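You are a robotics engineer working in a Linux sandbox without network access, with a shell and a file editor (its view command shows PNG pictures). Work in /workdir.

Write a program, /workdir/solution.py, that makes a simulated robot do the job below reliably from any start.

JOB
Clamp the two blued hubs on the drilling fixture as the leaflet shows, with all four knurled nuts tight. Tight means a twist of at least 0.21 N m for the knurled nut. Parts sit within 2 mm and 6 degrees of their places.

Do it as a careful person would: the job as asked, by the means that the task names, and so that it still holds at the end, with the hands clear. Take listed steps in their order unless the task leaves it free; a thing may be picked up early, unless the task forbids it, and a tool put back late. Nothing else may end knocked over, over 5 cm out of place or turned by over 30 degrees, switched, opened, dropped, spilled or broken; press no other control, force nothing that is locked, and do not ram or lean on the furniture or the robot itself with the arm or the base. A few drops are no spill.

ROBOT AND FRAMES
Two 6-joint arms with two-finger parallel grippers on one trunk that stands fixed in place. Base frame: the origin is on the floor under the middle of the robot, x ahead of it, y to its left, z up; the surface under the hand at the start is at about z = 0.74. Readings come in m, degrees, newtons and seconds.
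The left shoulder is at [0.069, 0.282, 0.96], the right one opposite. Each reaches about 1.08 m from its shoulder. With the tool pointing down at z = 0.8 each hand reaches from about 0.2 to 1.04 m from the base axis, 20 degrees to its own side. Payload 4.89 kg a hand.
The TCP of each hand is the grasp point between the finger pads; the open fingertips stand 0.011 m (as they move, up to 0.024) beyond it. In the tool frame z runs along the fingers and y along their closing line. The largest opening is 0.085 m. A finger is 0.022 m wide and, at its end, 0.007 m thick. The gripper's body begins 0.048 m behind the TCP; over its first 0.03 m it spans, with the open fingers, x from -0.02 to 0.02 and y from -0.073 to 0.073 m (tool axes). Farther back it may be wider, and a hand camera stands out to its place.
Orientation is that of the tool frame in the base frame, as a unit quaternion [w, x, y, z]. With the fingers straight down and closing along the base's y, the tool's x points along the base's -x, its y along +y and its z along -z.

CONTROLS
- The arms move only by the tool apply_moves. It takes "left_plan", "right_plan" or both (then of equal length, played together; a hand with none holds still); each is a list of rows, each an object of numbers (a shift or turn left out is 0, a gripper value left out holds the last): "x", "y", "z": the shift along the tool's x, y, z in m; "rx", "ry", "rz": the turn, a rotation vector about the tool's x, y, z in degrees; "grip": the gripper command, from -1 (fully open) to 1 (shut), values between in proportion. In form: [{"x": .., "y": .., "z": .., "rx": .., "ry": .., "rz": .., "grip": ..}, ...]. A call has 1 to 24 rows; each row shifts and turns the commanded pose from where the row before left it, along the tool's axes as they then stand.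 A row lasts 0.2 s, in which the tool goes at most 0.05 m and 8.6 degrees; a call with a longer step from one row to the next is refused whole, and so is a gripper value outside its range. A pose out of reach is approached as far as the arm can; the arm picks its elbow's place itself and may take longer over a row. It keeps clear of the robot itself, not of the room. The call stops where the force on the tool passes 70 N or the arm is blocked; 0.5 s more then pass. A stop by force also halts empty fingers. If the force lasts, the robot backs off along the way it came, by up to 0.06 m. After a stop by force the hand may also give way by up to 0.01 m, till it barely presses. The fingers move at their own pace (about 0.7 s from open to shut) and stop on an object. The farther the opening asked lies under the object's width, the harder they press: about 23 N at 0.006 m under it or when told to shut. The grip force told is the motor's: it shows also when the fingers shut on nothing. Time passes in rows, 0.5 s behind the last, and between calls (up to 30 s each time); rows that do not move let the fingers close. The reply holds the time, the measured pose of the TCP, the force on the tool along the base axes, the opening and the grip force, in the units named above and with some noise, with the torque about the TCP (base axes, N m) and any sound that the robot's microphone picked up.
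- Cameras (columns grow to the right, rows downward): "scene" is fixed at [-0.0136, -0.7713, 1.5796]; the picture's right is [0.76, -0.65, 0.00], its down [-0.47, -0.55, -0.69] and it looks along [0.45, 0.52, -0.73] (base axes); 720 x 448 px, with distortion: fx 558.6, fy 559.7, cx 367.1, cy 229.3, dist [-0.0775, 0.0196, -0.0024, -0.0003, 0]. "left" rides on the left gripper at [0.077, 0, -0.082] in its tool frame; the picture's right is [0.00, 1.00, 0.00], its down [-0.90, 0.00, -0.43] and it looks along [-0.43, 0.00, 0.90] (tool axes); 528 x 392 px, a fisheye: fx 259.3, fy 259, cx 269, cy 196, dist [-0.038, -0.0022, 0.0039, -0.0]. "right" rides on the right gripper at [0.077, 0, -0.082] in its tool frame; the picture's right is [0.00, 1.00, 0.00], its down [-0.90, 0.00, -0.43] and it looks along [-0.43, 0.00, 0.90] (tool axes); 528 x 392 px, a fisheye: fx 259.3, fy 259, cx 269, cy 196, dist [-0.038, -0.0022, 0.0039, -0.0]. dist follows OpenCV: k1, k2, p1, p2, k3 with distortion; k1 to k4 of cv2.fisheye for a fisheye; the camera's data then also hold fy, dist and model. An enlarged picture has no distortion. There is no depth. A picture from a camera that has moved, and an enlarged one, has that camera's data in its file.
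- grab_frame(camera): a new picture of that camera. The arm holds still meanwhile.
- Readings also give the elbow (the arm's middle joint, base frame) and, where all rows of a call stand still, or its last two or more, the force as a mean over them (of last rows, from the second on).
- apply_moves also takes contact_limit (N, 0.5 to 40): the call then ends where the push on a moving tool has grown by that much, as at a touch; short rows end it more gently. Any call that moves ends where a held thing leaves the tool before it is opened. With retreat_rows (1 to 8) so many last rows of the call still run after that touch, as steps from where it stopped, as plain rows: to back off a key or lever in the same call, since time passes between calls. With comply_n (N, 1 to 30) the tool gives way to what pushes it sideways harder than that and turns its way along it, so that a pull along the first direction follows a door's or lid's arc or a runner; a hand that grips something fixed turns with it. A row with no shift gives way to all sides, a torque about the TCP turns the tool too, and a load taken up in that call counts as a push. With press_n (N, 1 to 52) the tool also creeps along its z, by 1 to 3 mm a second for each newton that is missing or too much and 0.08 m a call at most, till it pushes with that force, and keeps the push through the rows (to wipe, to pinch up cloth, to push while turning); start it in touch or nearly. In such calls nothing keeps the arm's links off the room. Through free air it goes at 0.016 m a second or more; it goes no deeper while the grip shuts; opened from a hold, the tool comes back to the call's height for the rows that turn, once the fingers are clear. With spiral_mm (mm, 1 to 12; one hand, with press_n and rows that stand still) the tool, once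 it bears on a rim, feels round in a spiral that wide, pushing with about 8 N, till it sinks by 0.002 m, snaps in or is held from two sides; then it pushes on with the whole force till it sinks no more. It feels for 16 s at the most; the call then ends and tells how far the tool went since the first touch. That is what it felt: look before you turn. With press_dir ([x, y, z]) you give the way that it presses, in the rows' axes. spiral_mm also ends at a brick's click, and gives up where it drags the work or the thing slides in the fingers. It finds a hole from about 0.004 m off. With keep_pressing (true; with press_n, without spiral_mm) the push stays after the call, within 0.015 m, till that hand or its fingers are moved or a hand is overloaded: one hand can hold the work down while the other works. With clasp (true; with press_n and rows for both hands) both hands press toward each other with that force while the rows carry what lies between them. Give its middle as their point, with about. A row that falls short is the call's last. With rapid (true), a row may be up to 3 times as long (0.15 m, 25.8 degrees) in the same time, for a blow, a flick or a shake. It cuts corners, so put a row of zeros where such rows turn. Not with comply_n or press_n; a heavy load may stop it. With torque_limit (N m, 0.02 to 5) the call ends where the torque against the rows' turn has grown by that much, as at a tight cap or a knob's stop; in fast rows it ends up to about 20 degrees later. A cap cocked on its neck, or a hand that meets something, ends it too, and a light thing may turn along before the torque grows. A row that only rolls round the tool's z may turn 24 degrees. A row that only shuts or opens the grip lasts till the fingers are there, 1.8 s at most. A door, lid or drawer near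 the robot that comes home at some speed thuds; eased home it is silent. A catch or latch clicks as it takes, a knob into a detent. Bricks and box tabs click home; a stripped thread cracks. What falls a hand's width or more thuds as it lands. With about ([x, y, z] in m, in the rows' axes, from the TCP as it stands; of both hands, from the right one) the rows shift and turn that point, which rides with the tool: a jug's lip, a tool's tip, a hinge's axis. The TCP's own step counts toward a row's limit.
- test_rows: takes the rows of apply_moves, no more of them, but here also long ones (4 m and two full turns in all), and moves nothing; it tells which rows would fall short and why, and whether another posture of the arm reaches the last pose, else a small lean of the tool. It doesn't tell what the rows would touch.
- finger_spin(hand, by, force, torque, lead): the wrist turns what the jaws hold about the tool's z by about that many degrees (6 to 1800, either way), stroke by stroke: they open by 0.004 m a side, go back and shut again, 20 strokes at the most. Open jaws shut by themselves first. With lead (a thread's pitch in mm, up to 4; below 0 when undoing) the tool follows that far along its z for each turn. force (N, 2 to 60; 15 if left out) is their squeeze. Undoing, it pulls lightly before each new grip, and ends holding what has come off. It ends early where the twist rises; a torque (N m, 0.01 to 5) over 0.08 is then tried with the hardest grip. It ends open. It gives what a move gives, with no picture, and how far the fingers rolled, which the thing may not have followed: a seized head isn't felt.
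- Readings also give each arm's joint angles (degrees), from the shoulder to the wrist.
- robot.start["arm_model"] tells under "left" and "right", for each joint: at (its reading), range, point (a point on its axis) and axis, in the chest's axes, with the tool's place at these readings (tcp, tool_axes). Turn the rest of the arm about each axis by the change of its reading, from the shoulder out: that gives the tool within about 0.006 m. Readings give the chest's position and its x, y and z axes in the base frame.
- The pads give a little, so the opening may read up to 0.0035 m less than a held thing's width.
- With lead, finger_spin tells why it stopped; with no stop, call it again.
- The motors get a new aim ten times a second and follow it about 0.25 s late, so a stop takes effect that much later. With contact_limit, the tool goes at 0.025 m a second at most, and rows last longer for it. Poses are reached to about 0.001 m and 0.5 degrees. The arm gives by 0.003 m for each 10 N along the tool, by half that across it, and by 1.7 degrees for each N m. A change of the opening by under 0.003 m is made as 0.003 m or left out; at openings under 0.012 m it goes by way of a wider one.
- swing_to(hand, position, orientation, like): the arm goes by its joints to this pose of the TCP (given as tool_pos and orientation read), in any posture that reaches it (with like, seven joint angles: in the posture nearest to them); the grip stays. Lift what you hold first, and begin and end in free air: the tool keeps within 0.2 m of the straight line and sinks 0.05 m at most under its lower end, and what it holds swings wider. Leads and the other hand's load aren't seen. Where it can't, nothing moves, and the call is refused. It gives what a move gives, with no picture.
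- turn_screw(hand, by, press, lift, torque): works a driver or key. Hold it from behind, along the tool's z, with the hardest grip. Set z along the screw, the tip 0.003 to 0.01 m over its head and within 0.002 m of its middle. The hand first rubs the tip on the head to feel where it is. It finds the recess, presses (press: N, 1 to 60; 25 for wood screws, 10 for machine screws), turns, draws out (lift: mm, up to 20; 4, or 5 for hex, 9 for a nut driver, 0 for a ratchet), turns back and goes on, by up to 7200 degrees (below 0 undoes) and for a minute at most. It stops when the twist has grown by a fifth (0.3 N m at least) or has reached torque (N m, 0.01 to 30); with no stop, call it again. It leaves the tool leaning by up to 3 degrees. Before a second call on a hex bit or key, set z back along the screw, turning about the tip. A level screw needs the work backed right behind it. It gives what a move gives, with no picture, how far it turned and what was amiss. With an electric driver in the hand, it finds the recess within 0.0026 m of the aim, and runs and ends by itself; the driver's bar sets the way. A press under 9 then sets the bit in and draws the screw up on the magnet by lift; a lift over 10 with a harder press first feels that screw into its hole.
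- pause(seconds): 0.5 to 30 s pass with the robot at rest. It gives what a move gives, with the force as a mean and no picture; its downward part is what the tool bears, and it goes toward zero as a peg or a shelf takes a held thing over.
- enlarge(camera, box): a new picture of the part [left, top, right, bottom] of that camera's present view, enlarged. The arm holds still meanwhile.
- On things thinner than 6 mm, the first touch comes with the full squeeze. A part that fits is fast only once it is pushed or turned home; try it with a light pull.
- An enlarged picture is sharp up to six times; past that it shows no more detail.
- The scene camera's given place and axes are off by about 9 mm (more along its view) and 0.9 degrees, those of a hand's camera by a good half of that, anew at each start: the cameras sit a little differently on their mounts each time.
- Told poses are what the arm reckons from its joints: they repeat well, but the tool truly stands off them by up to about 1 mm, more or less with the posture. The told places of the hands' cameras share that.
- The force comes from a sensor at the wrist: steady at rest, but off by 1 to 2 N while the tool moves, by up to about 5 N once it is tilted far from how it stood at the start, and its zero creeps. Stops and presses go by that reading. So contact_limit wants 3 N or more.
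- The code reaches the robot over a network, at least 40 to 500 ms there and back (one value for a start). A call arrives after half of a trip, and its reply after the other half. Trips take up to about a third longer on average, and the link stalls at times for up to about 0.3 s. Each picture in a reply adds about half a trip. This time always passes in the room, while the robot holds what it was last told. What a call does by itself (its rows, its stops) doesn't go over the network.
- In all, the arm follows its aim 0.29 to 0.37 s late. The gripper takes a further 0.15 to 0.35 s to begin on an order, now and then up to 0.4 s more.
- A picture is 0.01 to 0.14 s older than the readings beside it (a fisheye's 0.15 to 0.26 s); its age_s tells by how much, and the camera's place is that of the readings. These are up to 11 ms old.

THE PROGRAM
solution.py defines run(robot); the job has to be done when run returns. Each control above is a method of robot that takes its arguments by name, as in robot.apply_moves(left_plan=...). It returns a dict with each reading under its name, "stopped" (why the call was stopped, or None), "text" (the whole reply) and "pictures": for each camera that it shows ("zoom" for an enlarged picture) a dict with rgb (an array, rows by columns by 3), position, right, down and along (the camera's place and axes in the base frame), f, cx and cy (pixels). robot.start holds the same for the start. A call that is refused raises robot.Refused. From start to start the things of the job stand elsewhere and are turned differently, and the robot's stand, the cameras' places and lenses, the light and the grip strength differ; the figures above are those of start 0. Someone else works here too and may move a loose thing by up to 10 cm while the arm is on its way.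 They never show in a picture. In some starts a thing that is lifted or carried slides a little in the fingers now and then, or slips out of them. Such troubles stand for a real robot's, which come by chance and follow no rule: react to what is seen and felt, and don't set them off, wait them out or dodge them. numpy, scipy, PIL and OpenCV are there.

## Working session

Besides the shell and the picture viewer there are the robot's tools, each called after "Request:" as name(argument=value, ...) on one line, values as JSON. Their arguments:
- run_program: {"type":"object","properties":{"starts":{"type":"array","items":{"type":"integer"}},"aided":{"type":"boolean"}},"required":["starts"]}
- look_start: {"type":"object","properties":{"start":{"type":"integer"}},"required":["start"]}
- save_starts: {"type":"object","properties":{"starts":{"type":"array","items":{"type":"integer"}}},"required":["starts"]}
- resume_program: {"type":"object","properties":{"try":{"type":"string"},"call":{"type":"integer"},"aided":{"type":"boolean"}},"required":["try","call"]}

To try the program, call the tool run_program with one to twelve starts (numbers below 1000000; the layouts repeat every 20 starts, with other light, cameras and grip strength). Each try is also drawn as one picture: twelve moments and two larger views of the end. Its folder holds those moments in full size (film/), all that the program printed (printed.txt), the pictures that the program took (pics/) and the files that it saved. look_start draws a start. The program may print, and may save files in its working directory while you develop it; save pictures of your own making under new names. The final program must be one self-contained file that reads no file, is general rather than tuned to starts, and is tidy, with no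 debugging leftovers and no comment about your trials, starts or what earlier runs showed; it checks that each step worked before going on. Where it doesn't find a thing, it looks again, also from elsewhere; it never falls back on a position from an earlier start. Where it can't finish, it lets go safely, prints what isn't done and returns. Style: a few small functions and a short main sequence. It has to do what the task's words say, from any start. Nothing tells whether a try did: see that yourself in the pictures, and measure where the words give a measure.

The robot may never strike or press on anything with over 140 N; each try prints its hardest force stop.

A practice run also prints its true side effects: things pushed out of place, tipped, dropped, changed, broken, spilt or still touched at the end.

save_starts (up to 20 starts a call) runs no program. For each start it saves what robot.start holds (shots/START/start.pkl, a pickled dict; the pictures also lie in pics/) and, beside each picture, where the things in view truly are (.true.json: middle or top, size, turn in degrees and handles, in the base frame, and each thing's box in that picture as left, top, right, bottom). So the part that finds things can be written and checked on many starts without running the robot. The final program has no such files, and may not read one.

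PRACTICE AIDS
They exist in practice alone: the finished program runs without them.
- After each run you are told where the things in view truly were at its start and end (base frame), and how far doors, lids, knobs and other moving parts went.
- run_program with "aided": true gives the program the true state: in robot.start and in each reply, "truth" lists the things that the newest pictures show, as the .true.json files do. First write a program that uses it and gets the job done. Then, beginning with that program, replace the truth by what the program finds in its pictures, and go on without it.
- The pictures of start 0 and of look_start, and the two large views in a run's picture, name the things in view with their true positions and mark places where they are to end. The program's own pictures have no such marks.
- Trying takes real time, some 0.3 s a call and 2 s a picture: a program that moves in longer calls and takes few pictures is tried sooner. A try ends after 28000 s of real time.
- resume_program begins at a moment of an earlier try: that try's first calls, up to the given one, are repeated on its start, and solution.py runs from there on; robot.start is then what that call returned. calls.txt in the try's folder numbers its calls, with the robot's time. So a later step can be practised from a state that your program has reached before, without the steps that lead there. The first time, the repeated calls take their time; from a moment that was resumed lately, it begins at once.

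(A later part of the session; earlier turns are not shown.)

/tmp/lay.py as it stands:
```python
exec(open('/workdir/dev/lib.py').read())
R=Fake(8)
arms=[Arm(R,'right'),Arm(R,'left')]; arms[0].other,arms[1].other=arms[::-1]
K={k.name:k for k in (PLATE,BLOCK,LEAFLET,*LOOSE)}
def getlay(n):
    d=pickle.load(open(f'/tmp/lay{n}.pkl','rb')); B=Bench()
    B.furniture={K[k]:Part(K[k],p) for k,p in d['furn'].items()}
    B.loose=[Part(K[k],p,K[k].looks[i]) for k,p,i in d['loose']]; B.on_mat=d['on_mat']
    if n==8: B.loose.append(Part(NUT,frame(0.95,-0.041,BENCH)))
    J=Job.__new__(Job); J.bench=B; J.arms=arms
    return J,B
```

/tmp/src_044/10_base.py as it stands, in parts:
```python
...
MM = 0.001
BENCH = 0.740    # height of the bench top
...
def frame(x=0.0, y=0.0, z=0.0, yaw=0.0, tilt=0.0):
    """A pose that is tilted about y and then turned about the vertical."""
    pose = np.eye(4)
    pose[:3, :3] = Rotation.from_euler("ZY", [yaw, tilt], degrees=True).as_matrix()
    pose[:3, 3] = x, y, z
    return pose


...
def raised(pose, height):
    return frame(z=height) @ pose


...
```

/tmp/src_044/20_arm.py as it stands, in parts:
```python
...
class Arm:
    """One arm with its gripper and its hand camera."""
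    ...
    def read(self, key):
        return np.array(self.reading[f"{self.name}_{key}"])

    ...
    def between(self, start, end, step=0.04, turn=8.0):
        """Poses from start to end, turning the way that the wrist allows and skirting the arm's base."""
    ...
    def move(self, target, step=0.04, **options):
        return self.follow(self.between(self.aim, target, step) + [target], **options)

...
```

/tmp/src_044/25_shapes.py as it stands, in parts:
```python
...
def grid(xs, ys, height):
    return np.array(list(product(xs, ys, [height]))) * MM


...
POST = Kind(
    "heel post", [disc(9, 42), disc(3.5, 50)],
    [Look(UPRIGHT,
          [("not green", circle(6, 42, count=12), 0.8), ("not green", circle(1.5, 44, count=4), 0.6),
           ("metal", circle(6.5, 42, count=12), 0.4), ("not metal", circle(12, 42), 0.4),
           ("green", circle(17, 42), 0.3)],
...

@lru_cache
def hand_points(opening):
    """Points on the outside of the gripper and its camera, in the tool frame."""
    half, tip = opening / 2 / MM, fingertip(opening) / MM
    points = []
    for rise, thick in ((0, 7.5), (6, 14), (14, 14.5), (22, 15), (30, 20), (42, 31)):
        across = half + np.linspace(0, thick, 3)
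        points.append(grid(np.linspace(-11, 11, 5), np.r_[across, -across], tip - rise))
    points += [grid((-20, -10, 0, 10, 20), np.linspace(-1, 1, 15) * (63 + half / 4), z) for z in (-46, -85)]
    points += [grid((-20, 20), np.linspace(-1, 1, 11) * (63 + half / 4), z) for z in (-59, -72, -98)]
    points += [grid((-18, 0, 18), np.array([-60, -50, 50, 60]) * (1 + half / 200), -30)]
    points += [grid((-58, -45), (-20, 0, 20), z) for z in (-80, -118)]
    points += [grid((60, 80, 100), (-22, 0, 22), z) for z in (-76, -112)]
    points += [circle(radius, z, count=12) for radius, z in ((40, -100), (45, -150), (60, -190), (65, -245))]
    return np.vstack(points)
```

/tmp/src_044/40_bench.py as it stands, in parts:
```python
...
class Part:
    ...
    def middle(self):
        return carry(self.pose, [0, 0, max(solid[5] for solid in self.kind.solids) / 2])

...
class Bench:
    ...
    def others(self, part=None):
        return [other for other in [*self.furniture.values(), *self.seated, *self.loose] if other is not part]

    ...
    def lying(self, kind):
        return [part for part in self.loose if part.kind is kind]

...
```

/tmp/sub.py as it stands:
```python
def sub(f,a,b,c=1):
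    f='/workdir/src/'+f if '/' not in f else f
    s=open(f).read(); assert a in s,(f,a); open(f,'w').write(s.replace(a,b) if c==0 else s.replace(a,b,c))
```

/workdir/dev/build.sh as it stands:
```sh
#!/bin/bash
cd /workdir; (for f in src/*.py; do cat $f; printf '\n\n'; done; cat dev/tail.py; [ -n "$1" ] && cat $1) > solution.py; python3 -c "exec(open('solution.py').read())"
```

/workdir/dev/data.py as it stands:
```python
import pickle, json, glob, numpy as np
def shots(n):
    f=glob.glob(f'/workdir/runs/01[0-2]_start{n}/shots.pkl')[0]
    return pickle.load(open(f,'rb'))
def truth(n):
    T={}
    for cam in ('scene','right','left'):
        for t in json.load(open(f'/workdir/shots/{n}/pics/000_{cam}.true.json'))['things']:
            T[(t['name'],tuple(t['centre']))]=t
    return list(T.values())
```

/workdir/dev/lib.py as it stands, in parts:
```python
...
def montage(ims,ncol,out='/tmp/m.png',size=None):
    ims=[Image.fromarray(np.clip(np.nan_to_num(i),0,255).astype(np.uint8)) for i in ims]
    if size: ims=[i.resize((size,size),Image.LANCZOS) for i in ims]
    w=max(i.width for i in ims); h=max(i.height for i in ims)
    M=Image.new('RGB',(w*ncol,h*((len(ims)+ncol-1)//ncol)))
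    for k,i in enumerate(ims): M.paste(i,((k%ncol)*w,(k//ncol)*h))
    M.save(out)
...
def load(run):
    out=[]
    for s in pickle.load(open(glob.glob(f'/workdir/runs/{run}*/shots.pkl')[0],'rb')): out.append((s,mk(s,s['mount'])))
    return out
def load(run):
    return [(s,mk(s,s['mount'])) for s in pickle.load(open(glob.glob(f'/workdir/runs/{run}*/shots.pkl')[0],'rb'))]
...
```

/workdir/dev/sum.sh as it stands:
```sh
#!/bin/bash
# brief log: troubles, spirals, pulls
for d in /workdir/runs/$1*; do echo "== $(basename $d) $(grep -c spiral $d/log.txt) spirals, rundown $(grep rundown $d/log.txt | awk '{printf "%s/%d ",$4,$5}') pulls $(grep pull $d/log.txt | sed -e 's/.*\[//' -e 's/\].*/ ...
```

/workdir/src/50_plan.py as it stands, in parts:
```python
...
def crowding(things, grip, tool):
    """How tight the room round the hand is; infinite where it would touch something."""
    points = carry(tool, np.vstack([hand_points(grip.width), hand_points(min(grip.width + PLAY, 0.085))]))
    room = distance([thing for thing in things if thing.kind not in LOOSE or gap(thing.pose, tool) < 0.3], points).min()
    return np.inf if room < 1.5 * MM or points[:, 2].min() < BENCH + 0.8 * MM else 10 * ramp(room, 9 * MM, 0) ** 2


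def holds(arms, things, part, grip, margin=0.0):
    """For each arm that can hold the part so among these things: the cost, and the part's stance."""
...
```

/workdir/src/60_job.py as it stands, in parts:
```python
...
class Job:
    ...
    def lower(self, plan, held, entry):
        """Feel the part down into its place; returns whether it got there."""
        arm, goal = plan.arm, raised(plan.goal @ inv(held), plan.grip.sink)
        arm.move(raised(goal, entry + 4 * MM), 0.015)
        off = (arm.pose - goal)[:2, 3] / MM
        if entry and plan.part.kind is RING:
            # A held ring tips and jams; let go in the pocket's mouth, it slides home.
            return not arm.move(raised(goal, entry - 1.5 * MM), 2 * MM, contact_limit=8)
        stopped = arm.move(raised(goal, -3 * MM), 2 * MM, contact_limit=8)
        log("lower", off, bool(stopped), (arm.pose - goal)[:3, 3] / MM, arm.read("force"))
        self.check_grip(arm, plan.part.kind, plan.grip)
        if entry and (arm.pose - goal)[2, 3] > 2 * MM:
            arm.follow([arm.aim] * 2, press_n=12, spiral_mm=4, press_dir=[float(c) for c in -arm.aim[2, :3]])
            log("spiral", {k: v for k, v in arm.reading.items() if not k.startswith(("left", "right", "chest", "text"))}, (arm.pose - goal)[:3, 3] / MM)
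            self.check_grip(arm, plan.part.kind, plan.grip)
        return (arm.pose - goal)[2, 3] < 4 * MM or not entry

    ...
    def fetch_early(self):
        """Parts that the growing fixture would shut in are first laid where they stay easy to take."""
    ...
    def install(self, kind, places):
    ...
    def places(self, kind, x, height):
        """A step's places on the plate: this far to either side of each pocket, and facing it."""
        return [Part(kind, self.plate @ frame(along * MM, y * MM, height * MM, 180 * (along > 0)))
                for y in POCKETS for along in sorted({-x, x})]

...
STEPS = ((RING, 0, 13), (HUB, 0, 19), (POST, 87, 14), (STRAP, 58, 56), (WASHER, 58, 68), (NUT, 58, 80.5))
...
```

Request:
resume_program(try="044_start151", call=278)

```text
start 151: the program ran to its end; ended at 521 s after 0 calls; force stops 0; side effects: fx heel1 is still touched; picture: runs/047_start151/film.png
truly, at the start (base frame, m): nest ring middle [0.575, 0.447, 0.756], turned -29.0 degrees; blued hub middle [0.837, -0.327, 0.776], turned 4.0 degrees; nest ring middle [0.88, 0.329, 0.756], turned -71.0 degrees; blued hub middle [0.663, -0.234, 0.776], turned -8.0 degrees; heel post middle [0.8, 0.447, 0.765], turned 29.0 degrees; strap clamp middle [0.525, -0.175, 0.746], turned 120.0 degrees; thick washer middle [0.742, 0.375, 0.768], turned -90.0 degrees; heel post middle [0.677, 0.198, 0.765], turned 99.0 degrees; strap clamp middle [0.641, -0.41, 0.746], turned 43.0 degrees; thick washer middle [0.742, 0.325, 0.768], turned -90.0 degrees; heel post middle [0.705, 0.145, 0.765], turned -162.0 degrees; strap clamp middle [0.568, -0.269, 0.746], turned 62.0 degrees; thick washer middle [0.742, 0.275, 0.768], turned -90.0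 degrees; heel post middle [0.572, 0.005, 0.765], turned 19.0 degrees; strap clamp middle [0.804, -0.176, 0.746], turned -175.0 degrees; thick washer middle [0.742, 0.225, 0.768], turned -90.0 degrees
truly, at the end (base frame, m): nest ring middle [0.695, -0.065, 0.769], turned -71.0 degrees; blued hub middle [0.696, 0.066, 0.795], turned 33.0 degrees; nest ring middle [0.695, 0.065, 0.769], turned -87.0 degrees; blued hub middle [0.695, -0.065, 0.795], turned 7.0 degrees; heel post middle [0.782, 0.065, 0.779], turned -1.0 degrees; strap clamp middle [0.525, -0.175, 0.746], turned 120.0 degrees; thick washer middle [0.742, 0.375, 0.768], turned -90.0 degrees; heel post middle [0.774, -0.063, 0.804], turned 12.0 degrees; strap clamp middle [0.641, -0.41, 0.746], turned 43.0 degrees; thick washer middle [0.742, 0.325, 0.768], turned -90.0 degrees; heel post middle [0.608, -0.065, 0.779], turned -60.0 degrees; strap clamp middle [0.568, -0.269, 0.746], turned 62.0 degrees; thick washer middle [0.742, 0.275, 0.768], turned -90.0 degrees; heel post middle [0.608, 0.065, 0.779], turned 19.0 degrees; strap clamp middle [0.804, -0.176, 0.746], turned -175.0 degrees; thick washer middle [0.742, 0.225, 0.768], turned -90.0 degrees
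time_s: 521.1
left_tool_pos: [0.7546, -0.0632, 0.8187]
left_orientation: [0.331, -0.001, 0.944, -0.002]
left_force: [0.2, -0.3, -5.4]
left_moment: [-0.09, -0.25, -0.03]
left_grip_width: 0.0176
left_grip_force: 23.6
left_joint angles: [31.0, 53.3, 0.0, 78.8, 166.8, 108.6, 25.3]
left_elbow: [0.3489, 0.239, 1.2143]
right_tool_pos: [0.3619, -0.6633, 1.1212]
right_orientation: [-0.003, 0.38, 0.925, -0.002]
right_force: [-0.9, -0.3, -0.3]
right_moment: [0.05, -0.13, 0.0]
right_grip_width: 0.0851
right_grip_force: 0.0
right_joint angles: [-58.9, -17.4, 0.0, 107.7, 90.2, 90.3, -14.2]
right_elbow: [-0.0, -0.308, 1.3662]
left joints allow a turn about the tool's z of: [200.0, -150.0]
chest position: [0.0, -0.0001, 0.9601]
chest axes: [[1.0, 0.0, -0.0001], [0.0, 1.0, 0.0], [0.0001, 0.0, 1.0]]
stopped in row 5 (left hand): the force on the tool changed by as much as was asked; the commanded pose now
```

Request:
resume_program(try="044_start151", call=282)

```text
start 151: the program ran to its end; ended at 532 s after 0 calls; force stops 0; side effects: fx heel1 is still touched; picture: runs/048_start151/film.png
truly, at the start (base frame, m): nest ring middle [0.575, 0.447, 0.756], turned -29.0 degrees; blued hub middle [0.837, -0.327, 0.776], turned 4.0 degrees; nest ring middle [0.88, 0.329, 0.756], turned -71.0 degrees; blued hub middle [0.663, -0.234, 0.776], turned -8.0 degrees; heel post middle [0.8, 0.447, 0.765], turned 29.0 degrees; strap clamp middle [0.525, -0.175, 0.746], turned 120.0 degrees; thick washer middle [0.742, 0.375, 0.768], turned -90.0 degrees; heel post middle [0.677, 0.198, 0.765], turned 99.0 degrees; strap clamp middle [0.641, -0.41, 0.746], turned 43.0 degrees; thick washer middle [0.742, 0.325, 0.768], turned -90.0 degrees; heel post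 middle [0.705, 0.145, 0.765], turned -162.0 degrees; strap clamp middle [0.568, -0.269, 0.746], turned 62.0 degrees; thick washer middle [0.742, 0.275, 0.768], turned -90.0 degrees; heel post middle [0.572, 0.005, 0.765], turned 19.0 degrees; strap clamp middle [0.804, -0.176, 0.746], turned -175.0 degrees; thick washer middle [0.742, 0.225, 0.768], turned -90.0 degrees
truly, at the end (base frame, m): nest ring middle [0.695, -0.065, 0.769], turned -71.0 degrees; blued hub middle [0.696, 0.066, 0.795], turned 33.0 degrees; nest ring middle [0.695, 0.065, 0.769], turned -87.0 degrees; blued hub middle [0.695, -0.065, 0.795], turned 7.0 degrees; heel post middle [0.782, 0.065, 0.779], turned -1.0 degrees; strap clamp middle [0.525, -0.175, 0.746], turned 120.0 degrees; heel post middle [0.773, -0.064, 0.805], turned 12.0 degrees; strap clamp middle [0.641, -0.41, 0.746], turned 43.0 degrees; heel post middle [0.608, -0.065, 0.779], turned -60.0 degrees; strap clamp middle [0.568, -0.269, 0.746], turned 62.0 degrees; strap clamp middle [0.804, -0.176, 0.746], turned -175.0 degrees; knurled nut middle [0.538, -0.062, 0.748], turned -18.0 degrees; knurled nut middle [0.511, 0.08, 0.748], turned 108.0 degrees; knurled nut middle [0.923, 0.402, 0.748], turned -142.0 degrees; leaflet middle [1.008, -0.028, 0.873], turned -97.0 degrees; parts board middle [0.765, 0.3, 0.757], turned -90.0 degrees
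time_s: 531.7
left_tool_pos: [0.7544, -0.0641, 0.8212]
left_orientation: [0.342, -0.003, 0.94, -0.003]
left_force: [5.6, -1.0, 18.8]
left_moment: [-0.07, 2.45, 0.05]
left_grip_width: 0.0176
left_grip_force: 23.6
left_joint angles: [31.2, 53.5, 0.0, 79.1, 168.3, 109.3, 25.3]
left_elbow: [0.3479, 0.237, 1.2133]
right_tool_pos: [0.3616, -0.6633, 1.1214]
right_orientation: [-0.003, 0.38, 0.925, -0.002]
right_force: [-0.9, -0.2, -1.0]
right_moment: [0.04, -0.12, 0.0]
right_grip_width: 0.0851
right_grip_force: 0.0
right_joint angles: [-58.9, -17.4, 0.0, 107.7, 90.2, 90.3, -14.2]
right_elbow: [-0.0, -0.308, 1.3662]
left joints allow a turn about the tool's z of: [200.0, -150.0]
chest position: [-0.0003, -0.0001, 0.9601]
chest axes: [[1.0, 0.0, 0.0003], [0.0, 1.0, 0.0], [-0.0003, 0.0, 1.0]]
```

```bash
cd /workdir; cat > /tmp/e2.py <<'E'
exec(open('/tmp/sub.py').read())
sub('25_shapes.py','''    points += [grid((-58, -45), (-20, 0, 20), z) for z in (-80, -118)]
    points += [grid((60, 80, 100), (-22, 0, 22), z) for z in (-76, -112)]
''','''    points += [grid((-58, -51, -45), np.linspace(-20, 20, 6), z) for z in (-80, -99, -118)]
    points += [grid(np.linspace(60, 100, 6), np.linspace(-22, 22, 7), z) for z in (-76, -94, -112)]
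''')
sub('25_shapes.py','''"""Points on the outside of the gripper and its camera, in the tool frame."""''','''"""Points on the gripper and its camera, in the tool frame; close enough that a stud cannot pass between."""''')
sub('60_job.py','''        arm.move(raised(goal, entry + 4 * MM), 0.015)
''','''        if arm.move(raised(goal, entry + 4 * MM), 0.015, contact_limit=15):
            return not entry
''')
E
python3 /tmp/e2.py
cat > /tmp/t5.py <<'E'
exec(open('/tmp/lay.py').read())
new=hand_points
src=open('/tmp/src_044/25_shapes.py').read(); ns=dict(globals()); exec(src[src.index('@lru_cache\ndef hand_points'):],ns); old=ns['hand_points']
print(len(old(0.03)),len(new(0.03)))
for n in range(int(sys.argv[1]),20,2):
    J,B=getlay(n); built=[]; out=[]
    for kind,x,h in STEPS:
        pl=J.places(kind,x,h); built+=pl
        B.loose_all=B.loose
        for p in pl+B.lying(kind):
            things=[t for t in list(B.furniture.values())+built if t is not p]+[q for q in B.loose if q is not p and LOOSE_ORDER.index(q.kind)>=LOOSE_ORDER.index(kind)] if (LOOSE_ORDER:=[s[0] for s in STEPS]) else 0
            res=[]
            for hp in (old,new):
                globals()['hand_points']=hp
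                res.append({(a.name,i):c for i,g in enumerate(kind.grips) if p in pl or g.cost<16 for a,(c,_) in holds(arms,things,p,g,2*MM*(p in pl)).items()})
            lost=[(k,kind.grips[k[1]].lean,round(float(res[0][k]),1)) for k in res[0] if k not in res[1]]
            b=[min([c+kind.grips[k[1]].cost for k,c in r.items()]+[np.inf]) for r in res]
            if lost and (p in pl) or b[1]>b[0]+1: out.append(f"{kind.name} {'place' if p in pl else 'loose'} {p.middle[:2]} {b[0]:.1f}->{b[1]:.1f} of {len(res[0])} lost {[(k[0][0],l,c) for k,l,c in lost]}")
    print(n,*out,sep='\n    ',flush=True)
E
ls /tmp/src_044; time (python3 /tmp/t5.py 0 > /tmp/o0 & python3 /tmp/t5.py 1 > /tmp/o1; wait); cat /tmp/o0 /tmp/o1 | cut -c1-170
```

```text
10_base.py
20_arm.py
25_shapes.py
30_view.py
40_bench.py
50_plan.py
55_way.py
60_job.py
486 636
0
2
4
6
8
    heel post place [ 0.882 -0.166] 3.7->3.7 of 10 lost [('r', -30, 6.8)]
    heel post place [ 0.882 -0.036] 5.0->5.0 of 19 lost [('r', -30, 6.8), ('l', -30, 6.8)]
10
12
14
16
18
486 636
1
3
5
7
9
11
13
    heel post place [ 0.731 -0.215] 0.0->0.0 of 22 lost [('l', -30, 6.8)]
15
    strap loose [ 0.725 -0.229] 8.1->9.6 of 6 lost []
17
19
real	3m16.449s
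user	6m24.190s
sys	0m0.112s
```

```bash
cd /workdir; cat > /tmp/t6.py <<'E'
exec(open('/tmp/lay.py').read())
Arm.can_reach=lambda s,*a: True
J,B=getlay(11)
for kind,x,h in STEPS[:2]: B.seated+=J.places(kind,x,h)
p=Part(POST,frame(0.782,-0.065,BENCH+0.014))
for g in POST.grips[:12]:
    print(g.lean,g.height,[round(float(crowding(B.others(),g,raised(frame(0.782,-0.065,BENCH+0.014,y)@g.tool,2*MM))),1) for y in (0,15,30,180)])
for n in (8,13,15):
    J,B=getlay(n); t=time.process_time()
    def attempt(plan,final):
        print('   ',plan.part.kind.name,plan.arm.name,plan.part.middle,plan.grip.lean,round(plan.cost,1),plan.goal[:2,3],final); B.loose.remove(plan.part); (B.seated if final else B.loose).append(plan.place); plan.arm.aim=plan.goal@plan.grip.tool; return True
    J.attempt=attempt; J.fetch_early()
    for kind,x,h in STEPS: J.install(kind,J.places(kind,x,h))
    print(n,round(time.process_time()-t,1),flush=True)
E
python3 /tmp/t6.py
```

```text
0 21.0 [0.0, 0.0, 0.0, 0.0]
15 22.0 [0.0, 1.0, 4.1, 0.0]
-15 22.0 [0.0, 0.0, 1.4, 0.0]
30 23.0 [0.0, 0.2, 2.0, 1.7]
-30 23.0 [2.6, inf, inf, 0.0]
0 29.0 [0.0, 0.0, 0.0, 0.0]
15 30.0 [0.0, 1.0, 4.1, 0.0]
-15 30.0 [0.0, 0.0, 1.4, 0.0]
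30 31.0 [0.0, 0.2, 2.0, 1.7]
-30 31.0 [1.7, inf, inf, 0.0]
-30 23.0 [inf, inf, inf, 2.1]
-45 24.0 [inf, inf, inf, inf]
    knurled nut right [ 0.95  -0.041  0.748] -30 14.1 [ 0.74 -0.3 ] False
    nest ring right [0.676 0.07  0.756] 0 5.1 [ 0.795 -0.036] True
    nest ring right [0.686 0.173 0.756] 0 10.3 [ 0.795 -0.166] True
    hub right [ 0.83  -0.271  0.776] 0 1.4 [ 0.795 -0.166] True
    hub right [ 0.636 -0.491  0.776] 0 3.0 [ 0.795 -0.036] True
    heel post left [0.7   0.344 0.765] 0 2.0 [ 0.708 -0.036] True
    heel post left [0.766 0.342 0.765] -15 8.3 [ 0.708 -0.166] True
    heel post left [0.823 0.415 0.765] -30 15.1 [ 0.882 -0.036] True
    heel post left [0.987 0.124 0.765] -30 12.9 [0.74 0.1 ] False
    heel post right [0.74  0.1   0.765] -15 9.1 [ 0.882 -0.166] True
    strap right [ 0.818 -0.434  0.746] 0 2.4 [ 0.737 -0.166] True
    strap right [ 0.646 -0.384  0.746] 0 2.0 [ 0.853 -0.166] True
    strap right [ 0.796 -0.521  0.746] 0 3.3 [ 0.737 -0.036] True
    strap right [ 0.924 -0.356  0.746] 0 18.5 [ 0.853 -0.036] True
    washer left [0.813 0.226 0.768] 0 7.0 [ 0.737 -0.036] True
    washer left [0.83  0.127 0.768] -15 12.4 [ 0.853 -0.036] True
    washer left [0.821 0.176 0.768] -15 12.6 [ 0.737 -0.166] True
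    washer left [0.804 0.275 0.768] -30 20.6 [ 0.853 -0.166] True
    knurled nut right [ 0.74  -0.3    0.748] 0 1.7 [ 0.737 -0.166] True
    knurled nut right [ 0.613 -0.064  0.748] 0 2.6 [ 0.737 -0.036] True
    knurled nut left [0.892 0.366 0.748] -15 8.4 [ 0.853 -0.036] True
    knurled nut right [0.685 0.261 0.748] -15 14.1 [ 0.853 -0.166] True
8 16.1
    nest ring left [0.506 0.274 0.756] 0 4.3 [ 0.644 -0.085] True
    nest ring right [0.524 0.021 0.756] 0 5.3 [ 0.644 -0.215] True
    hub right [ 0.476 -0.142  0.776] 0 2.5 [ 0.644 -0.085] True
    hub right [ 0.536 -0.557  0.776] 0 3.1 [ 0.644 -0.215] True
    heel post left [0.688 0.036 0.765] 0 2.7 [ 0.731 -0.085] True
    heel post left [0.778 0.258 0.765] 0 3.1 [ 0.557 -0.085] True
    heel post left [0.837 0.21  0.765] 0 3.9 [ 0.557 -0.215] True
    heel post left [0.843 0.306 0.765] -15 13.3 [ 0.731 -0.215] True
    strap right [ 0.683 -0.326  0.746] 0 1.6 [ 0.586 -0.215] True
    strap right [ 0.778 -0.403  0.746] 0 1.5 [ 0.702 -0.215] True
    strap right [ 0.583 -0.342  0.746] 0 2.0 [ 0.702 -0.085] True
    strap right [ 0.702 -0.551  0.746] 0 3.6 [ 0.586 -0.085] True
    washer left [0.674 0.1   0.768] 0 7.7 [ 0.702 -0.085] True
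    washer left [0.672 0.15  0.768] 0 7.6 [ 0.586 -0.085] True
    washer left [0.667 0.25  0.768] 0 8.2 [ 0.586 -0.215] True
    washer left [0.67  0.2   0.768] -15 13.5 [ 0.702 -0.215] True
    knurled nut left [0.774 0.047 0.748] 0 3.0 [ 0.702 -0.085] True
    knurled nut left [0.501 0.098 0.748] 0 3.0 [ 0.586 -0.085] True
    knurled nut left [0.62  0.01  0.748] 0 3.5 [ 0.586 -0.215] True
    knurled nut left [0.6   0.329 0.748] -15 8.8 [ 0.702 -0.215] True
13 7.4
    nest ring right [ 0.433 -0.086  0.756] 0 3.8 [ 0.595 -0.035] True
    nest ring right [0.443 0.034 0.756] 0 4.7 [ 0.595 -0.165] True
    hub right [ 0.542 -0.418  0.776] 0 1.6 [ 0.595 -0.165] True
    hub right [ 0.438 -0.207  0.776] 0 2.7 [ 0.595 -0.035] True
    heel post left [0.772 0.075 0.765] 0 2.9 [ 0.682 -0.035] True
    heel post left [0.544 0.388 0.765] 0 2.8 [ 0.508 -0.035] True
    heel post left [0.758 0.271 0.765] 0 3.6 [ 0.508 -0.165] True
    heel post right [0.474 0.284 0.765] 0 6.2 [ 0.682 -0.165] True
    strap right [ 0.725 -0.229  0.746] 0 11.2 [ 0.78 -0.12] False
    strap right [ 0.685 -0.341  0.746] 0 2.6 [ 0.537 -0.165] True
    strap right [ 0.78  -0.12   0.746] 0 2.9 [ 0.653 -0.165] True
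    strap right [ 0.644 -0.532  0.746] 0 3.4 [ 0.537 -0.035] True
    strap right [ 0.56  -0.576  0.746] 0 5.6 [ 0.653 -0.035] True
    washer left [0.655 0.145 0.768] 0 7.5 [ 0.653 -0.035] True
    washer left [0.651 0.195 0.768] 0 7.3 [ 0.537 -0.035] True
    washer left [0.66  0.095 0.768] 0 7.8 [ 0.653 -0.165] True
    washer left [0.646 0.245 0.768] 0 8.1 [ 0.537 -0.165] True
    knurled nut right [ 0.739 -0.039  0.748] 0 2.4 [ 0.653 -0.035] True
    knurled nut left [0.469 0.117 0.748] 0 2.8 [ 0.537 -0.035] True
    knurled nut left [0.516 0.056 0.748] 0 3.2 [ 0.537 -0.165] True
    knurled nut right [0.43  0.346 0.748] 0 8.1 [ 0.653 -0.165] True
15 15.9
```

```bash
cd /workdir; grep -a "plan strap" runs/031_start115/log.txt | cut -c1-140; dev/build.sh
```

```text
381 #57 plan strap right [0.725 -0.229] 10.66 76.00 0 -1 [0.780 -0.120] 0
424 #60 plan strap right [0.685 -0.341] 2.57 25.00 0 -4 [0.537 -0.165] True
453 #64 plan strap right [0.780 -0.120] 3.37 25.00 0 -4 [0.653 -0.165] True
484 #68 plan strap right [0.644 -0.532] 3.44 25.00 0 -4 [0.537 -0.035] True
516 #72 plan strap right [0.559 -0.575] 5.60 25.00 0 -4 [0.653 -0.035] True
```

Request:
run_program(starts=[168,188,208,175])

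```text
start 168: the program ran to its end; ended at 1661 s after 901 calls; force stops 0; side effects: none; picture: runs/049_start168/film.png
truly, at the start (base frame, m): nest ring middle [0.676, 0.07, 0.756], turned 75.0 degrees; blued hub middle [0.831, -0.27, 0.776], turned -172.0 degrees; nest ring middle [0.686, 0.174, 0.756], turned -32.0 degrees; blued hub middle [0.637, -0.49, 0.776], turned -164.0 degrees; heel post middle [0.823, 0.416, 0.765], turned 78.0 degrees; strap clamp middle [0.924, -0.355, 0.746], turned 116.0 degrees; thick washer middle [0.803, 0.275, 0.768], turned -80.0 degrees; heel post middle [0.766, 0.342, 0.765], turned -162.0 degrees; strap clamp middle [0.818, -0.435, 0.746], turned 176.0 degrees; thick washer middle [0.812, 0.226, 0.768], turned -80.0 degrees; heel post middle [0.987, 0.124, 0.765], turned -8.0 degrees; strap clamp middle [0.796, -0.52, 0.746], turned 99.0 degrees; thick washer middle [0.821, 0.177, 0.768], turned -80.0 degrees; heel post middle [0.699, 0.345, 0.765], turned -135.0 degrees; strap clamp middle [0.648, -0.384, 0.746], turned -149.0 degrees; thick washer middle [0.829, 0.127, 0.768], turned -80.0 degrees
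truly, at the end (base frame, m): nest ring middle [0.795, -0.035, 0.769], turned 17.0 degrees; blued hub middle [0.796, -0.165, 0.795], turned -156.0 degrees; nest ring middle [0.796, -0.165, 0.769], turned -47.0 degrees; blued hub middle [0.795, -0.035, 0.795], turned -134.0 degrees; heel post middle [0.882, -0.165, 0.779], turned 28.0 degrees; strap clamp middle [0.855, -0.035, 0.802], turned -92.0 degrees; thick washer middle [0.737, -0.035, 0.81], turned -120.0 degrees; heel post middle [0.708, -0.165, 0.779], turned -165.0 degrees; strap clamp middle [0.735, -0.165, 0.802], turned 89.0 degrees; thick washer middle [0.852, -0.165, 0.81], turned -143.0 degrees; heel post middle [0.882, -0.035, 0.779], turned 7.0 degrees; strap clamp middle [0.735, -0.035, 0.802], turned 90.0 degrees; thick washer middle [0.853, -0.036, 0.81], turned -109.0 degrees; heel post middle [0.708, -0.035, 0.779], turned -165.0 degrees; strap clamp middle [0.855, -0.165, 0.802], turned -92.0 degrees; thick washer middle [0.737, -0.164, 0.81], turned -82.0 degrees
Both hubs are clamped.
Twist on the nuts in N m: 0.480, 0.465, 0.453, 0.500

start 188: the program ran to its end; ended at 1561 s after 750 calls; force stops 0; side effects: none; picture: runs/049_start188/film.png
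truly, at the start (base frame, m): nest ring middle [0.676, 0.07, 0.756], turned 75.0 degrees; blued hub middle [0.831, -0.27, 0.776], turned -172.0 degrees; nest ring middle [0.686, 0.174, 0.756], turned -32.0 degrees; blued hub middle [0.637, -0.49, 0.776], turned -164.0 degrees; heel post middle [0.823, 0.416, 0.765], turned 78.0 degrees; strap clamp middle [0.924, -0.355, 0.746], turned 116.0 degrees; thick washer middle [0.803, 0.275, 0.768], turned -80.0 degrees; heel post middle [0.766, 0.342, 0.765], turned -162.0 degrees; strap clamp middle [0.818, -0.435, 0.746], turned 176.0 degrees; thick washer middle [0.812, 0.226, 0.768], turned -80.0 degrees; heel post middle [0.987, 0.124, 0.765], turned -8.0 degrees; strap clamp middle [0.796, -0.52, 0.746], turned 99.0 degrees; thick washer middle [0.821, 0.177, 0.768], turned -80.0 degrees; heel post middle [0.699, 0.345, 0.765], turned -135.0 degrees; strap clamp middle [0.648, -0.384, 0.746], turned -149.0 degrees; thick washer middle [0.829, 0.127, 0.768], turned -80.0 degrees
truly, at the end (base frame, m): nest ring middle [0.795, -0.035, 0.769], turned 16.0 degrees; blued hub middle [0.795, -0.165, 0.795], turned -156.0 degrees; nest ring middle [0.795, -0.165, 0.769], turned -46.0 degrees; blued hub middle [0.795, -0.036, 0.795], turned -134.0 degrees; heel post middle [0.882, -0.035, 0.779], turned 63.0 degrees; strap clamp middle [0.855, -0.035, 0.802], turned -90.0 degrees; thick washer middle [0.737, -0.035, 0.81], turned -127.0 degrees; heel post middle [0.708, -0.165, 0.779], turned -163.0 degrees; strap clamp middle [0.735, -0.165, 0.802], turned 88.0 degrees; thick washer middle [0.852, -0.165, 0.81], turned -167.0 degrees; heel post middle [0.882, -0.165, 0.779], turned -23.0 degrees; strap clamp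 middle [0.735, -0.035, 0.802], turned 88.0 degrees; thick washer middle [0.737, -0.164, 0.81], turned -173.0 degrees; heel post middle [0.708, -0.035, 0.779], turned -166.0 degrees; strap clamp middle [0.855, -0.165, 0.802], turned -91.0 degrees; thick washer middle [0.853, -0.035, 0.81], turned -120.0 degrees
Both hubs are clamped.
Twist on the nuts in N m: 0.503, 0.485, 0.477, 0.435

start 208: the program ran to its end; ended at 1376 s after 766 calls; force stops 0; side effects: none; picture: runs/049_start208/film.png
truly, at the start (base frame, m): nest ring middle [0.676, 0.07, 0.756], turned 75.0 degrees; blued hub middle [0.831, -0.27, 0.776], turned -172.0 degrees; nest ring middle [0.686, 0.174, 0.756], turned -32.0 degrees; blued hub middle [0.637, -0.49, 0.776], turned -164.0 degrees; heel post middle [0.823, 0.416, 0.765], turned 78.0 degrees; strap clamp middle [0.924, -0.355, 0.746], turned 116.0 degrees; thick washer middle [0.803, 0.275, 0.768], turned -80.0 degrees; heel post middle [0.766, 0.342, 0.765], turned -162.0 degrees; strap clamp middle [0.818, -0.435, 0.746], turned 176.0 degrees; thick washer middle [0.812, 0.226, 0.768], turned -80.0 degrees; heel post middle [0.987, 0.124, 0.765], turned -8.0 degrees; strap clamp middle [0.796, -0.52, 0.746], turned 99.0 degrees; thick washer middle [0.821, 0.177, 0.768], turned -80.0 degrees; heel post middle [0.699, 0.345, 0.765], turned -135.0 degrees; strap clamp middle [0.648, -0.384, 0.746], turned -149.0 degrees; thick washer middle [0.829, 0.127, 0.768], turned -80.0 degrees
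truly, at the end (base frame, m): nest ring middle [0.795, -0.034, 0.769], turned 21.0 degrees; blued hub middle [0.795, -0.164, 0.795], turned -157.0 degrees; nest ring middle [0.795, -0.165, 0.769], turned -47.0 degrees; blued hub middle [0.795, -0.034, 0.795], turned -134.0 degrees; heel post middle [0.882, -0.035, 0.779], turned 63.0 degrees; strap clamp middle [0.855, -0.035, 0.802], turned -90.0 degrees; thick washer middle [0.737, -0.034, 0.81], turned -58.0 degrees; heel post middle [0.708, -0.165, 0.779], turned -162.0 degrees; strap clamp middle [0.735, -0.165, 0.802], turned 90.0 degrees; thick washer middle [0.737, -0.165, 0.81], turned -99.0 degrees; heel post middle [0.882, -0.165, 0.779], turned -24.0 degrees; strap clamp middle [0.735, -0.035, 0.802], turned 89.0 degrees; thick washer middle [0.852, -0.165, 0.81], turned -79.0 degrees; heel post middle [0.708, -0.035, 0.779], turned -174.0 degrees; strap clamp middle [0.855, -0.165, 0.802], turned -92.0 degrees; thick washer middle [0.853, -0.035, 0.81], turned -100.0 degrees
Both hubs are clamped.
Twist on the nuts in N m: 0.443, 0.438, 0.420, 0.415

start 175: the program ran to its end; ended at 701 s after 286 calls; force stops 0; side effects: none; picture: runs/049_start175/film.png
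truly, at the start (base frame, m): nest ring middle [0.433, -0.086, 0.756], turned 83.0 degrees; blued hub middle [0.437, -0.208, 0.776], turned 35.0 degrees; nest ring middle [0.443, 0.033, 0.756], turned 101.0 degrees; blued hub middle [0.541, -0.418, 0.776], turned 78.0 degrees; heel post middle [0.759, 0.271, 0.765], turned 11.0 degrees; strap clamp middle [0.559, -0.574, 0.746], turned 24.0 degrees; thick washer middle [0.647, 0.244, 0.768], turned -85.0 degrees; heel post middle [0.544, 0.388, 0.765], turned 136.0 degrees; strap clamp middle [0.725, -0.227, 0.746], turned -23.0 degrees; thick washer middle [0.651, 0.195, 0.768], turned -85.0 degrees; heel post middle [0.475, 0.284, 0.765], turned -143.0 degrees; strap clamp middle [0.685, -0.344, 0.746], turned -173.0 degrees; thick washer middle [0.656, 0.145, 0.768], turned -85.0 degrees; heel post middle [0.772, 0.074, 0.765], turned -86.0 degrees; strap clamp middle [0.641, -0.533, 0.746], turned 91.0 degrees; thick washer middle [0.66, 0.095, 0.768], turned -85.0 degrees
truly, at the end (base frame, m): nest ring middle [0.595, -0.165, 0.769], turned 69.0 degrees; blued hub middle [0.595, -0.034, 0.795], turned 50.0 degrees; nest ring middle [0.595, -0.035, 0.769], turned 103.0 degrees; blued hub middle [0.596, -0.165, 0.795], turned 108.0 degrees; heel post middle [0.721, -0.023, 0.749], turned -28.0 degrees; strap clamp middle [0.559, -0.574, 0.746], turned 24.0 degrees; thick washer middle [0.647, 0.244, 0.768], turned -85.0 degrees; heel post middle [0.432, -0.022, 0.749], turned 30.0 degrees; strap clamp middle [0.725, -0.227, 0.746], turned -23.0 degrees; thick washer middle [0.651, 0.195, 0.768], turned -85.0 degrees; heel post middle [0.508, -0.035, 0.779], turned -173.0 degrees; strap clamp middle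 [0.685, -0.344, 0.746], turned -173.0 degrees; thick washer middle [0.656, 0.145, 0.768], turned -85.0 degrees; heel post middle [0.682, -0.035, 0.779], turned -101.0 degrees; strap clamp middle [0.641, -0.533, 0.746], turned 91.0 degrees; thick washer middle [0.66, 0.095, 0.768], turned -85.0 degrees
Stopped: there is no way to take a heel post.
Not done: 2 heel post(s) to put in place, 4 strap(s) to put in place, 4 washer(s) to put in place, 4 knurled nut(s) to put in place, 4 nut(s) to tighten.
Twist on the nuts in N m: none
```

```bash
cd /workdir; dev/sum.sh 049; grep -a -E "plan |TROUBLE|hunt|around|  at " runs/049_start175/log.txt | cut -c1-220 | tail -40
```

```text
== 049_start168 0 spirals, rundown 6/104 6/124 6/110 6/-91  pulls 46:26 46:29 46:20 46:3 46:24  t=1654 real=1203 MB=383 2 2 4 4 4 4 Twist on the nuts in N m: 0.480, 0.465, 0.453, 0.500
350 #55   at [740.0 295.2 828.1] 9.50 0.00 from [823.7 417.3 740.0]  (stopped in row 12 (left hand): the held thing left the tool)
350 #55 TROUBLE  (stopped in row 12 (left hand): the held thing left the tool)
382 #59 hunt [728.2 320.0 749.0] ([728.5, 319.8, 749.0], 1.23, 1, 90)
759 #104   at [738.5 -258.5 834.4] 20.60 0.00 from [739.2 -299.8 740.0]  (stopped in row 6 (right hand): the held thing left the tool)
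759 #104 TROUBLE  (stopped in row 6 (right hand): the held thing left the tool)
805 #111 hunt [735.5 -340.0 748.5] ([735.5, -340.9, 748.5], 0.83, 2, 180)
1160 #126 TROUBLE the knurled nut does not sit in its place
1197 #133 hunt [663.8 -307.3 740.0] ([658.3, -290.9, 754.6], 0.91, 1, 90)
1235 #137 TROUBLE row 1 steps farther than a row can; nothing moved
== 049_start175 0 spirals, rundown  pulls  t=690 real=478 MB=387 2 2 4 4 4 4 Twist on the nuts in N m: none
306 #46 TROUBLE the heel post does not sit in its place
348 #53 hunt [504.9 -31.8 740.0] ([522.3, -40.0, 774.0], 1.01, 1, 90)
403 #58   at [772.8 247.1 816.3] 9.10 0.10 from [759.0 271.3 740.0]  (stopped in row 5 (left hand): the held thing left the tool)
403 #58 TROUBLE  (stopped in row 5 (left hand): the held thing left the tool)
437 #62 hunt [758.9 269.0 765.0] ([758.7, 268.7, 765.0], 0.9, 0, 0)
513 #72   at [715.0 -0.6 875.4] 9.60 0.00 from [758.6 268.6 740.0]  (stopped in row 23 (left hand): the held thing left the tool)
513 #72 TROUBLE  (stopped in row 23 (left hand): the held thing left the tool)
550 #76 hunt [720.5 -22.4 749.0] ([721.0, -23.0, 749.0], 1.13, 1, 90)
550 #76 TROUBLE no plan [721.0 -23.0 749.0]
589 #79 hunt [721.0 -23.0 749.0] ([721.1, -22.7, 749.0], 1.09, 1, 90)
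603 #80 TROUBLE no plan [720.7 -22.4 749.0]
635 #83 hunt [720.7 -22.4 749.0] ([721.3, -22.9, 749.0], 1.14, 1, 90)
648 #84 TROUBLE no plan [721.0 -22.7 749.0]
678 #87 hunt [721.0 -22.7 749.0] ([721.3, -22.8, 749.0], 1.08, 1, 90)
== 049_start188 2 spirals, rundown 6/119 6/125 6/111 6/129  pulls 46:18 46:19 46:25 46:20  t=1553 real=1134 MB=364 2 2 4 4 4 4 Twist on the nuts in N m: 0.503, 0.485, 0.477, 0.435
611 #78 TROUBLE the strap is not where it was
== 049_start208 0 spirals, rundown 6/110 6/109 6/102 6/125  pulls 46:14 46:18 46:25 46:41  t=1369 real=1034 MB=384 2 2 4 4 4 4 Twist on the nuts in N m: 0.443, 0.438, 0.420, 0.415
966 #110   at [705.0 216.1 802.4] 20.70 0.10 from [686.6 261.7 740.0]  (stopped in row 5 (right hand): the held thing left the tool)
966 #110 TROUBLE  (stopped in row 5 (right hand): the held thing left the tool)
1004 #114 hunt [686.7 264.4 748.5] ([686.7, 264.6, 748.5], 0.92, 0, 0)
129 #26 plan nest ring left [0.444 0.035] 4.28 58.00 0 0 [0.595 -0.034] True
170 #30 plan nest ring right [0.433 -0.085] 4.67 58.00 0 0 [0.595 -0.164] True
207 #34 plan hub right [0.541 -0.417] 1.57 32.00 0 0 [0.595 -0.164] True
236 #38 plan hub right [0.438 -0.206] 2.66 32.00 0 0 [0.595 -0.034] True
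267 #42 plan heel post left [0.545 0.389] 2.51 18.00 0 0 [0.508 -0.034] True
306 #46 TROUBLE the heel post does not sit in its place
330 #50   around ('knurled nut', [516.0, 57.0, 748.0], 0.81)
348 #53 hunt [504.9 -31.8 740.0] ([522.3, -40.0, 774.0], 1.01, 1, 90)
348 #53 plan heel post left [0.501 -0.026] 44.08 18.00 0 15 [0.420 0.000] 1
394 #56 plan heel post left [0.759 0.272] 2.88 18.00 0 0 [0.682 -0.034] True
403 #58   at [772.8 247.1 816.3] 9.10 0.10 from [759.0 271.3 740.0] the left arm did not get to its place (stopped in row 5 (left hand): the held thing left the tool; the commanded pose is now the measured one)
403 #58 TROUBLE the left arm did not get to its place (stopped in row 5 (left hand): the held thing left the tool; the commanded pose is now the measured one)
421 #59   around ('washer', [652.0, 196.0, 768.0], 0.96) ('washer', [648.0, 246.0, 768.0], 0.95) ('heel post', [759.0, 269.0, 765.0], 0.95)
437 #62 hunt [758.9 269.0 765.0] ([758.7, 268.7, 765.0], 0.9, 0, 0)
437 #62 plan heel post left [0.773 0.076] 2.66 18.00 0 0 [0.682 -0.034] True
470 #66 plan heel post left [0.475 0.286] 3.25 18.00 0 0 [0.508 -0.034] True
504 #70 plan heel post left [0.759 0.269] 7.55 18.00 0 0 [0.508 -0.164] True
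513 #72   at [715.0 -0.6 875.4] 9.60 0.00 from [758.6 268.6 740.0] the left arm did not get to its place (stopped in row 23 (left hand): the held thing left the tool; the commanded pose is now the measured one)
513 #72 TROUBLE the left arm did not get to its place (stopped in row 23 (left hand): the held thing left the tool; the commanded pose is now the measured one)
533 #73   around ('knurled nut', [741.0, -40.0, 748.0], 0.82) ('washer', [661.0, 97.0, 768.0], 0.97) ('heel post', [720.0, -22.0, 749.0], 0.84)
550 #76 hunt [720.5 -22.4 749.0] ([721.0, -23.0, 749.0], 1.13, 1, 90)
550 #76 TROUBLE no plan [721.0 -23.0 749.0]
589 #79 hunt [721.0 -23.0 749.0] ([721.1, -22.7, 749.0], 1.09, 1, 90)
603 #80   around ('knurled nut', [741.0, -39.0, 748.0], 0.81) ('washer', [661.0, 96.0, 768.0], 0.96) ('heel post', [721.0, -22.0, 749.0], 0.84)
603 #80 TROUBLE no plan [720.7 -22.4 749.0]
635 #83 hunt [720.7 -22.4 749.0] ([721.3, -22.9, 749.0], 1.14, 1, 90)
648 #84   around ('knurled nut', [741.0, -39.0, 748.0], 0.81) ('washer', [661.0, 96.0, 768.0], 0.96) ('heel post', [721.0, -23.0, 749.0], 0.74)
648 #84 TROUBLE no plan [721.0 -22.7 749.0]
678 #87 hunt [721.0 -22.7 749.0] ([721.3, -22.8, 749.0], 1.08, 1, 90)
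690 #88   around ('knurled nut', [741.0, -39.0, 748.0], 0.81) ('washer', [661.0, 96.0, 768.0], 0.96) ('heel post', [721.0, -22.0, 749.0], 0.78)
```

```bash
cd /workdir; cat > /tmp/v.py <<'E'
exec(open('/workdir/dev/lib.py').read())
S=load(sys.argv[1]); a,b=int(sys.argv[2]),int(sys.argv[3])
ims=[]
for i,(s,v) in list(enumerate(S))[a:b]:
    im=cv2.resize(s['rgb'],(256,256),interpolation=cv2.INTER_AREA); cv2.putText(im,f"{i+1} {s['tag']}",(3,14),0,0.5,(255,255,0),1); ims.append(im)
montage(ims,5)
E
python3 /tmp/v.py 049_start175 48 78
```

```text
(no output)
```

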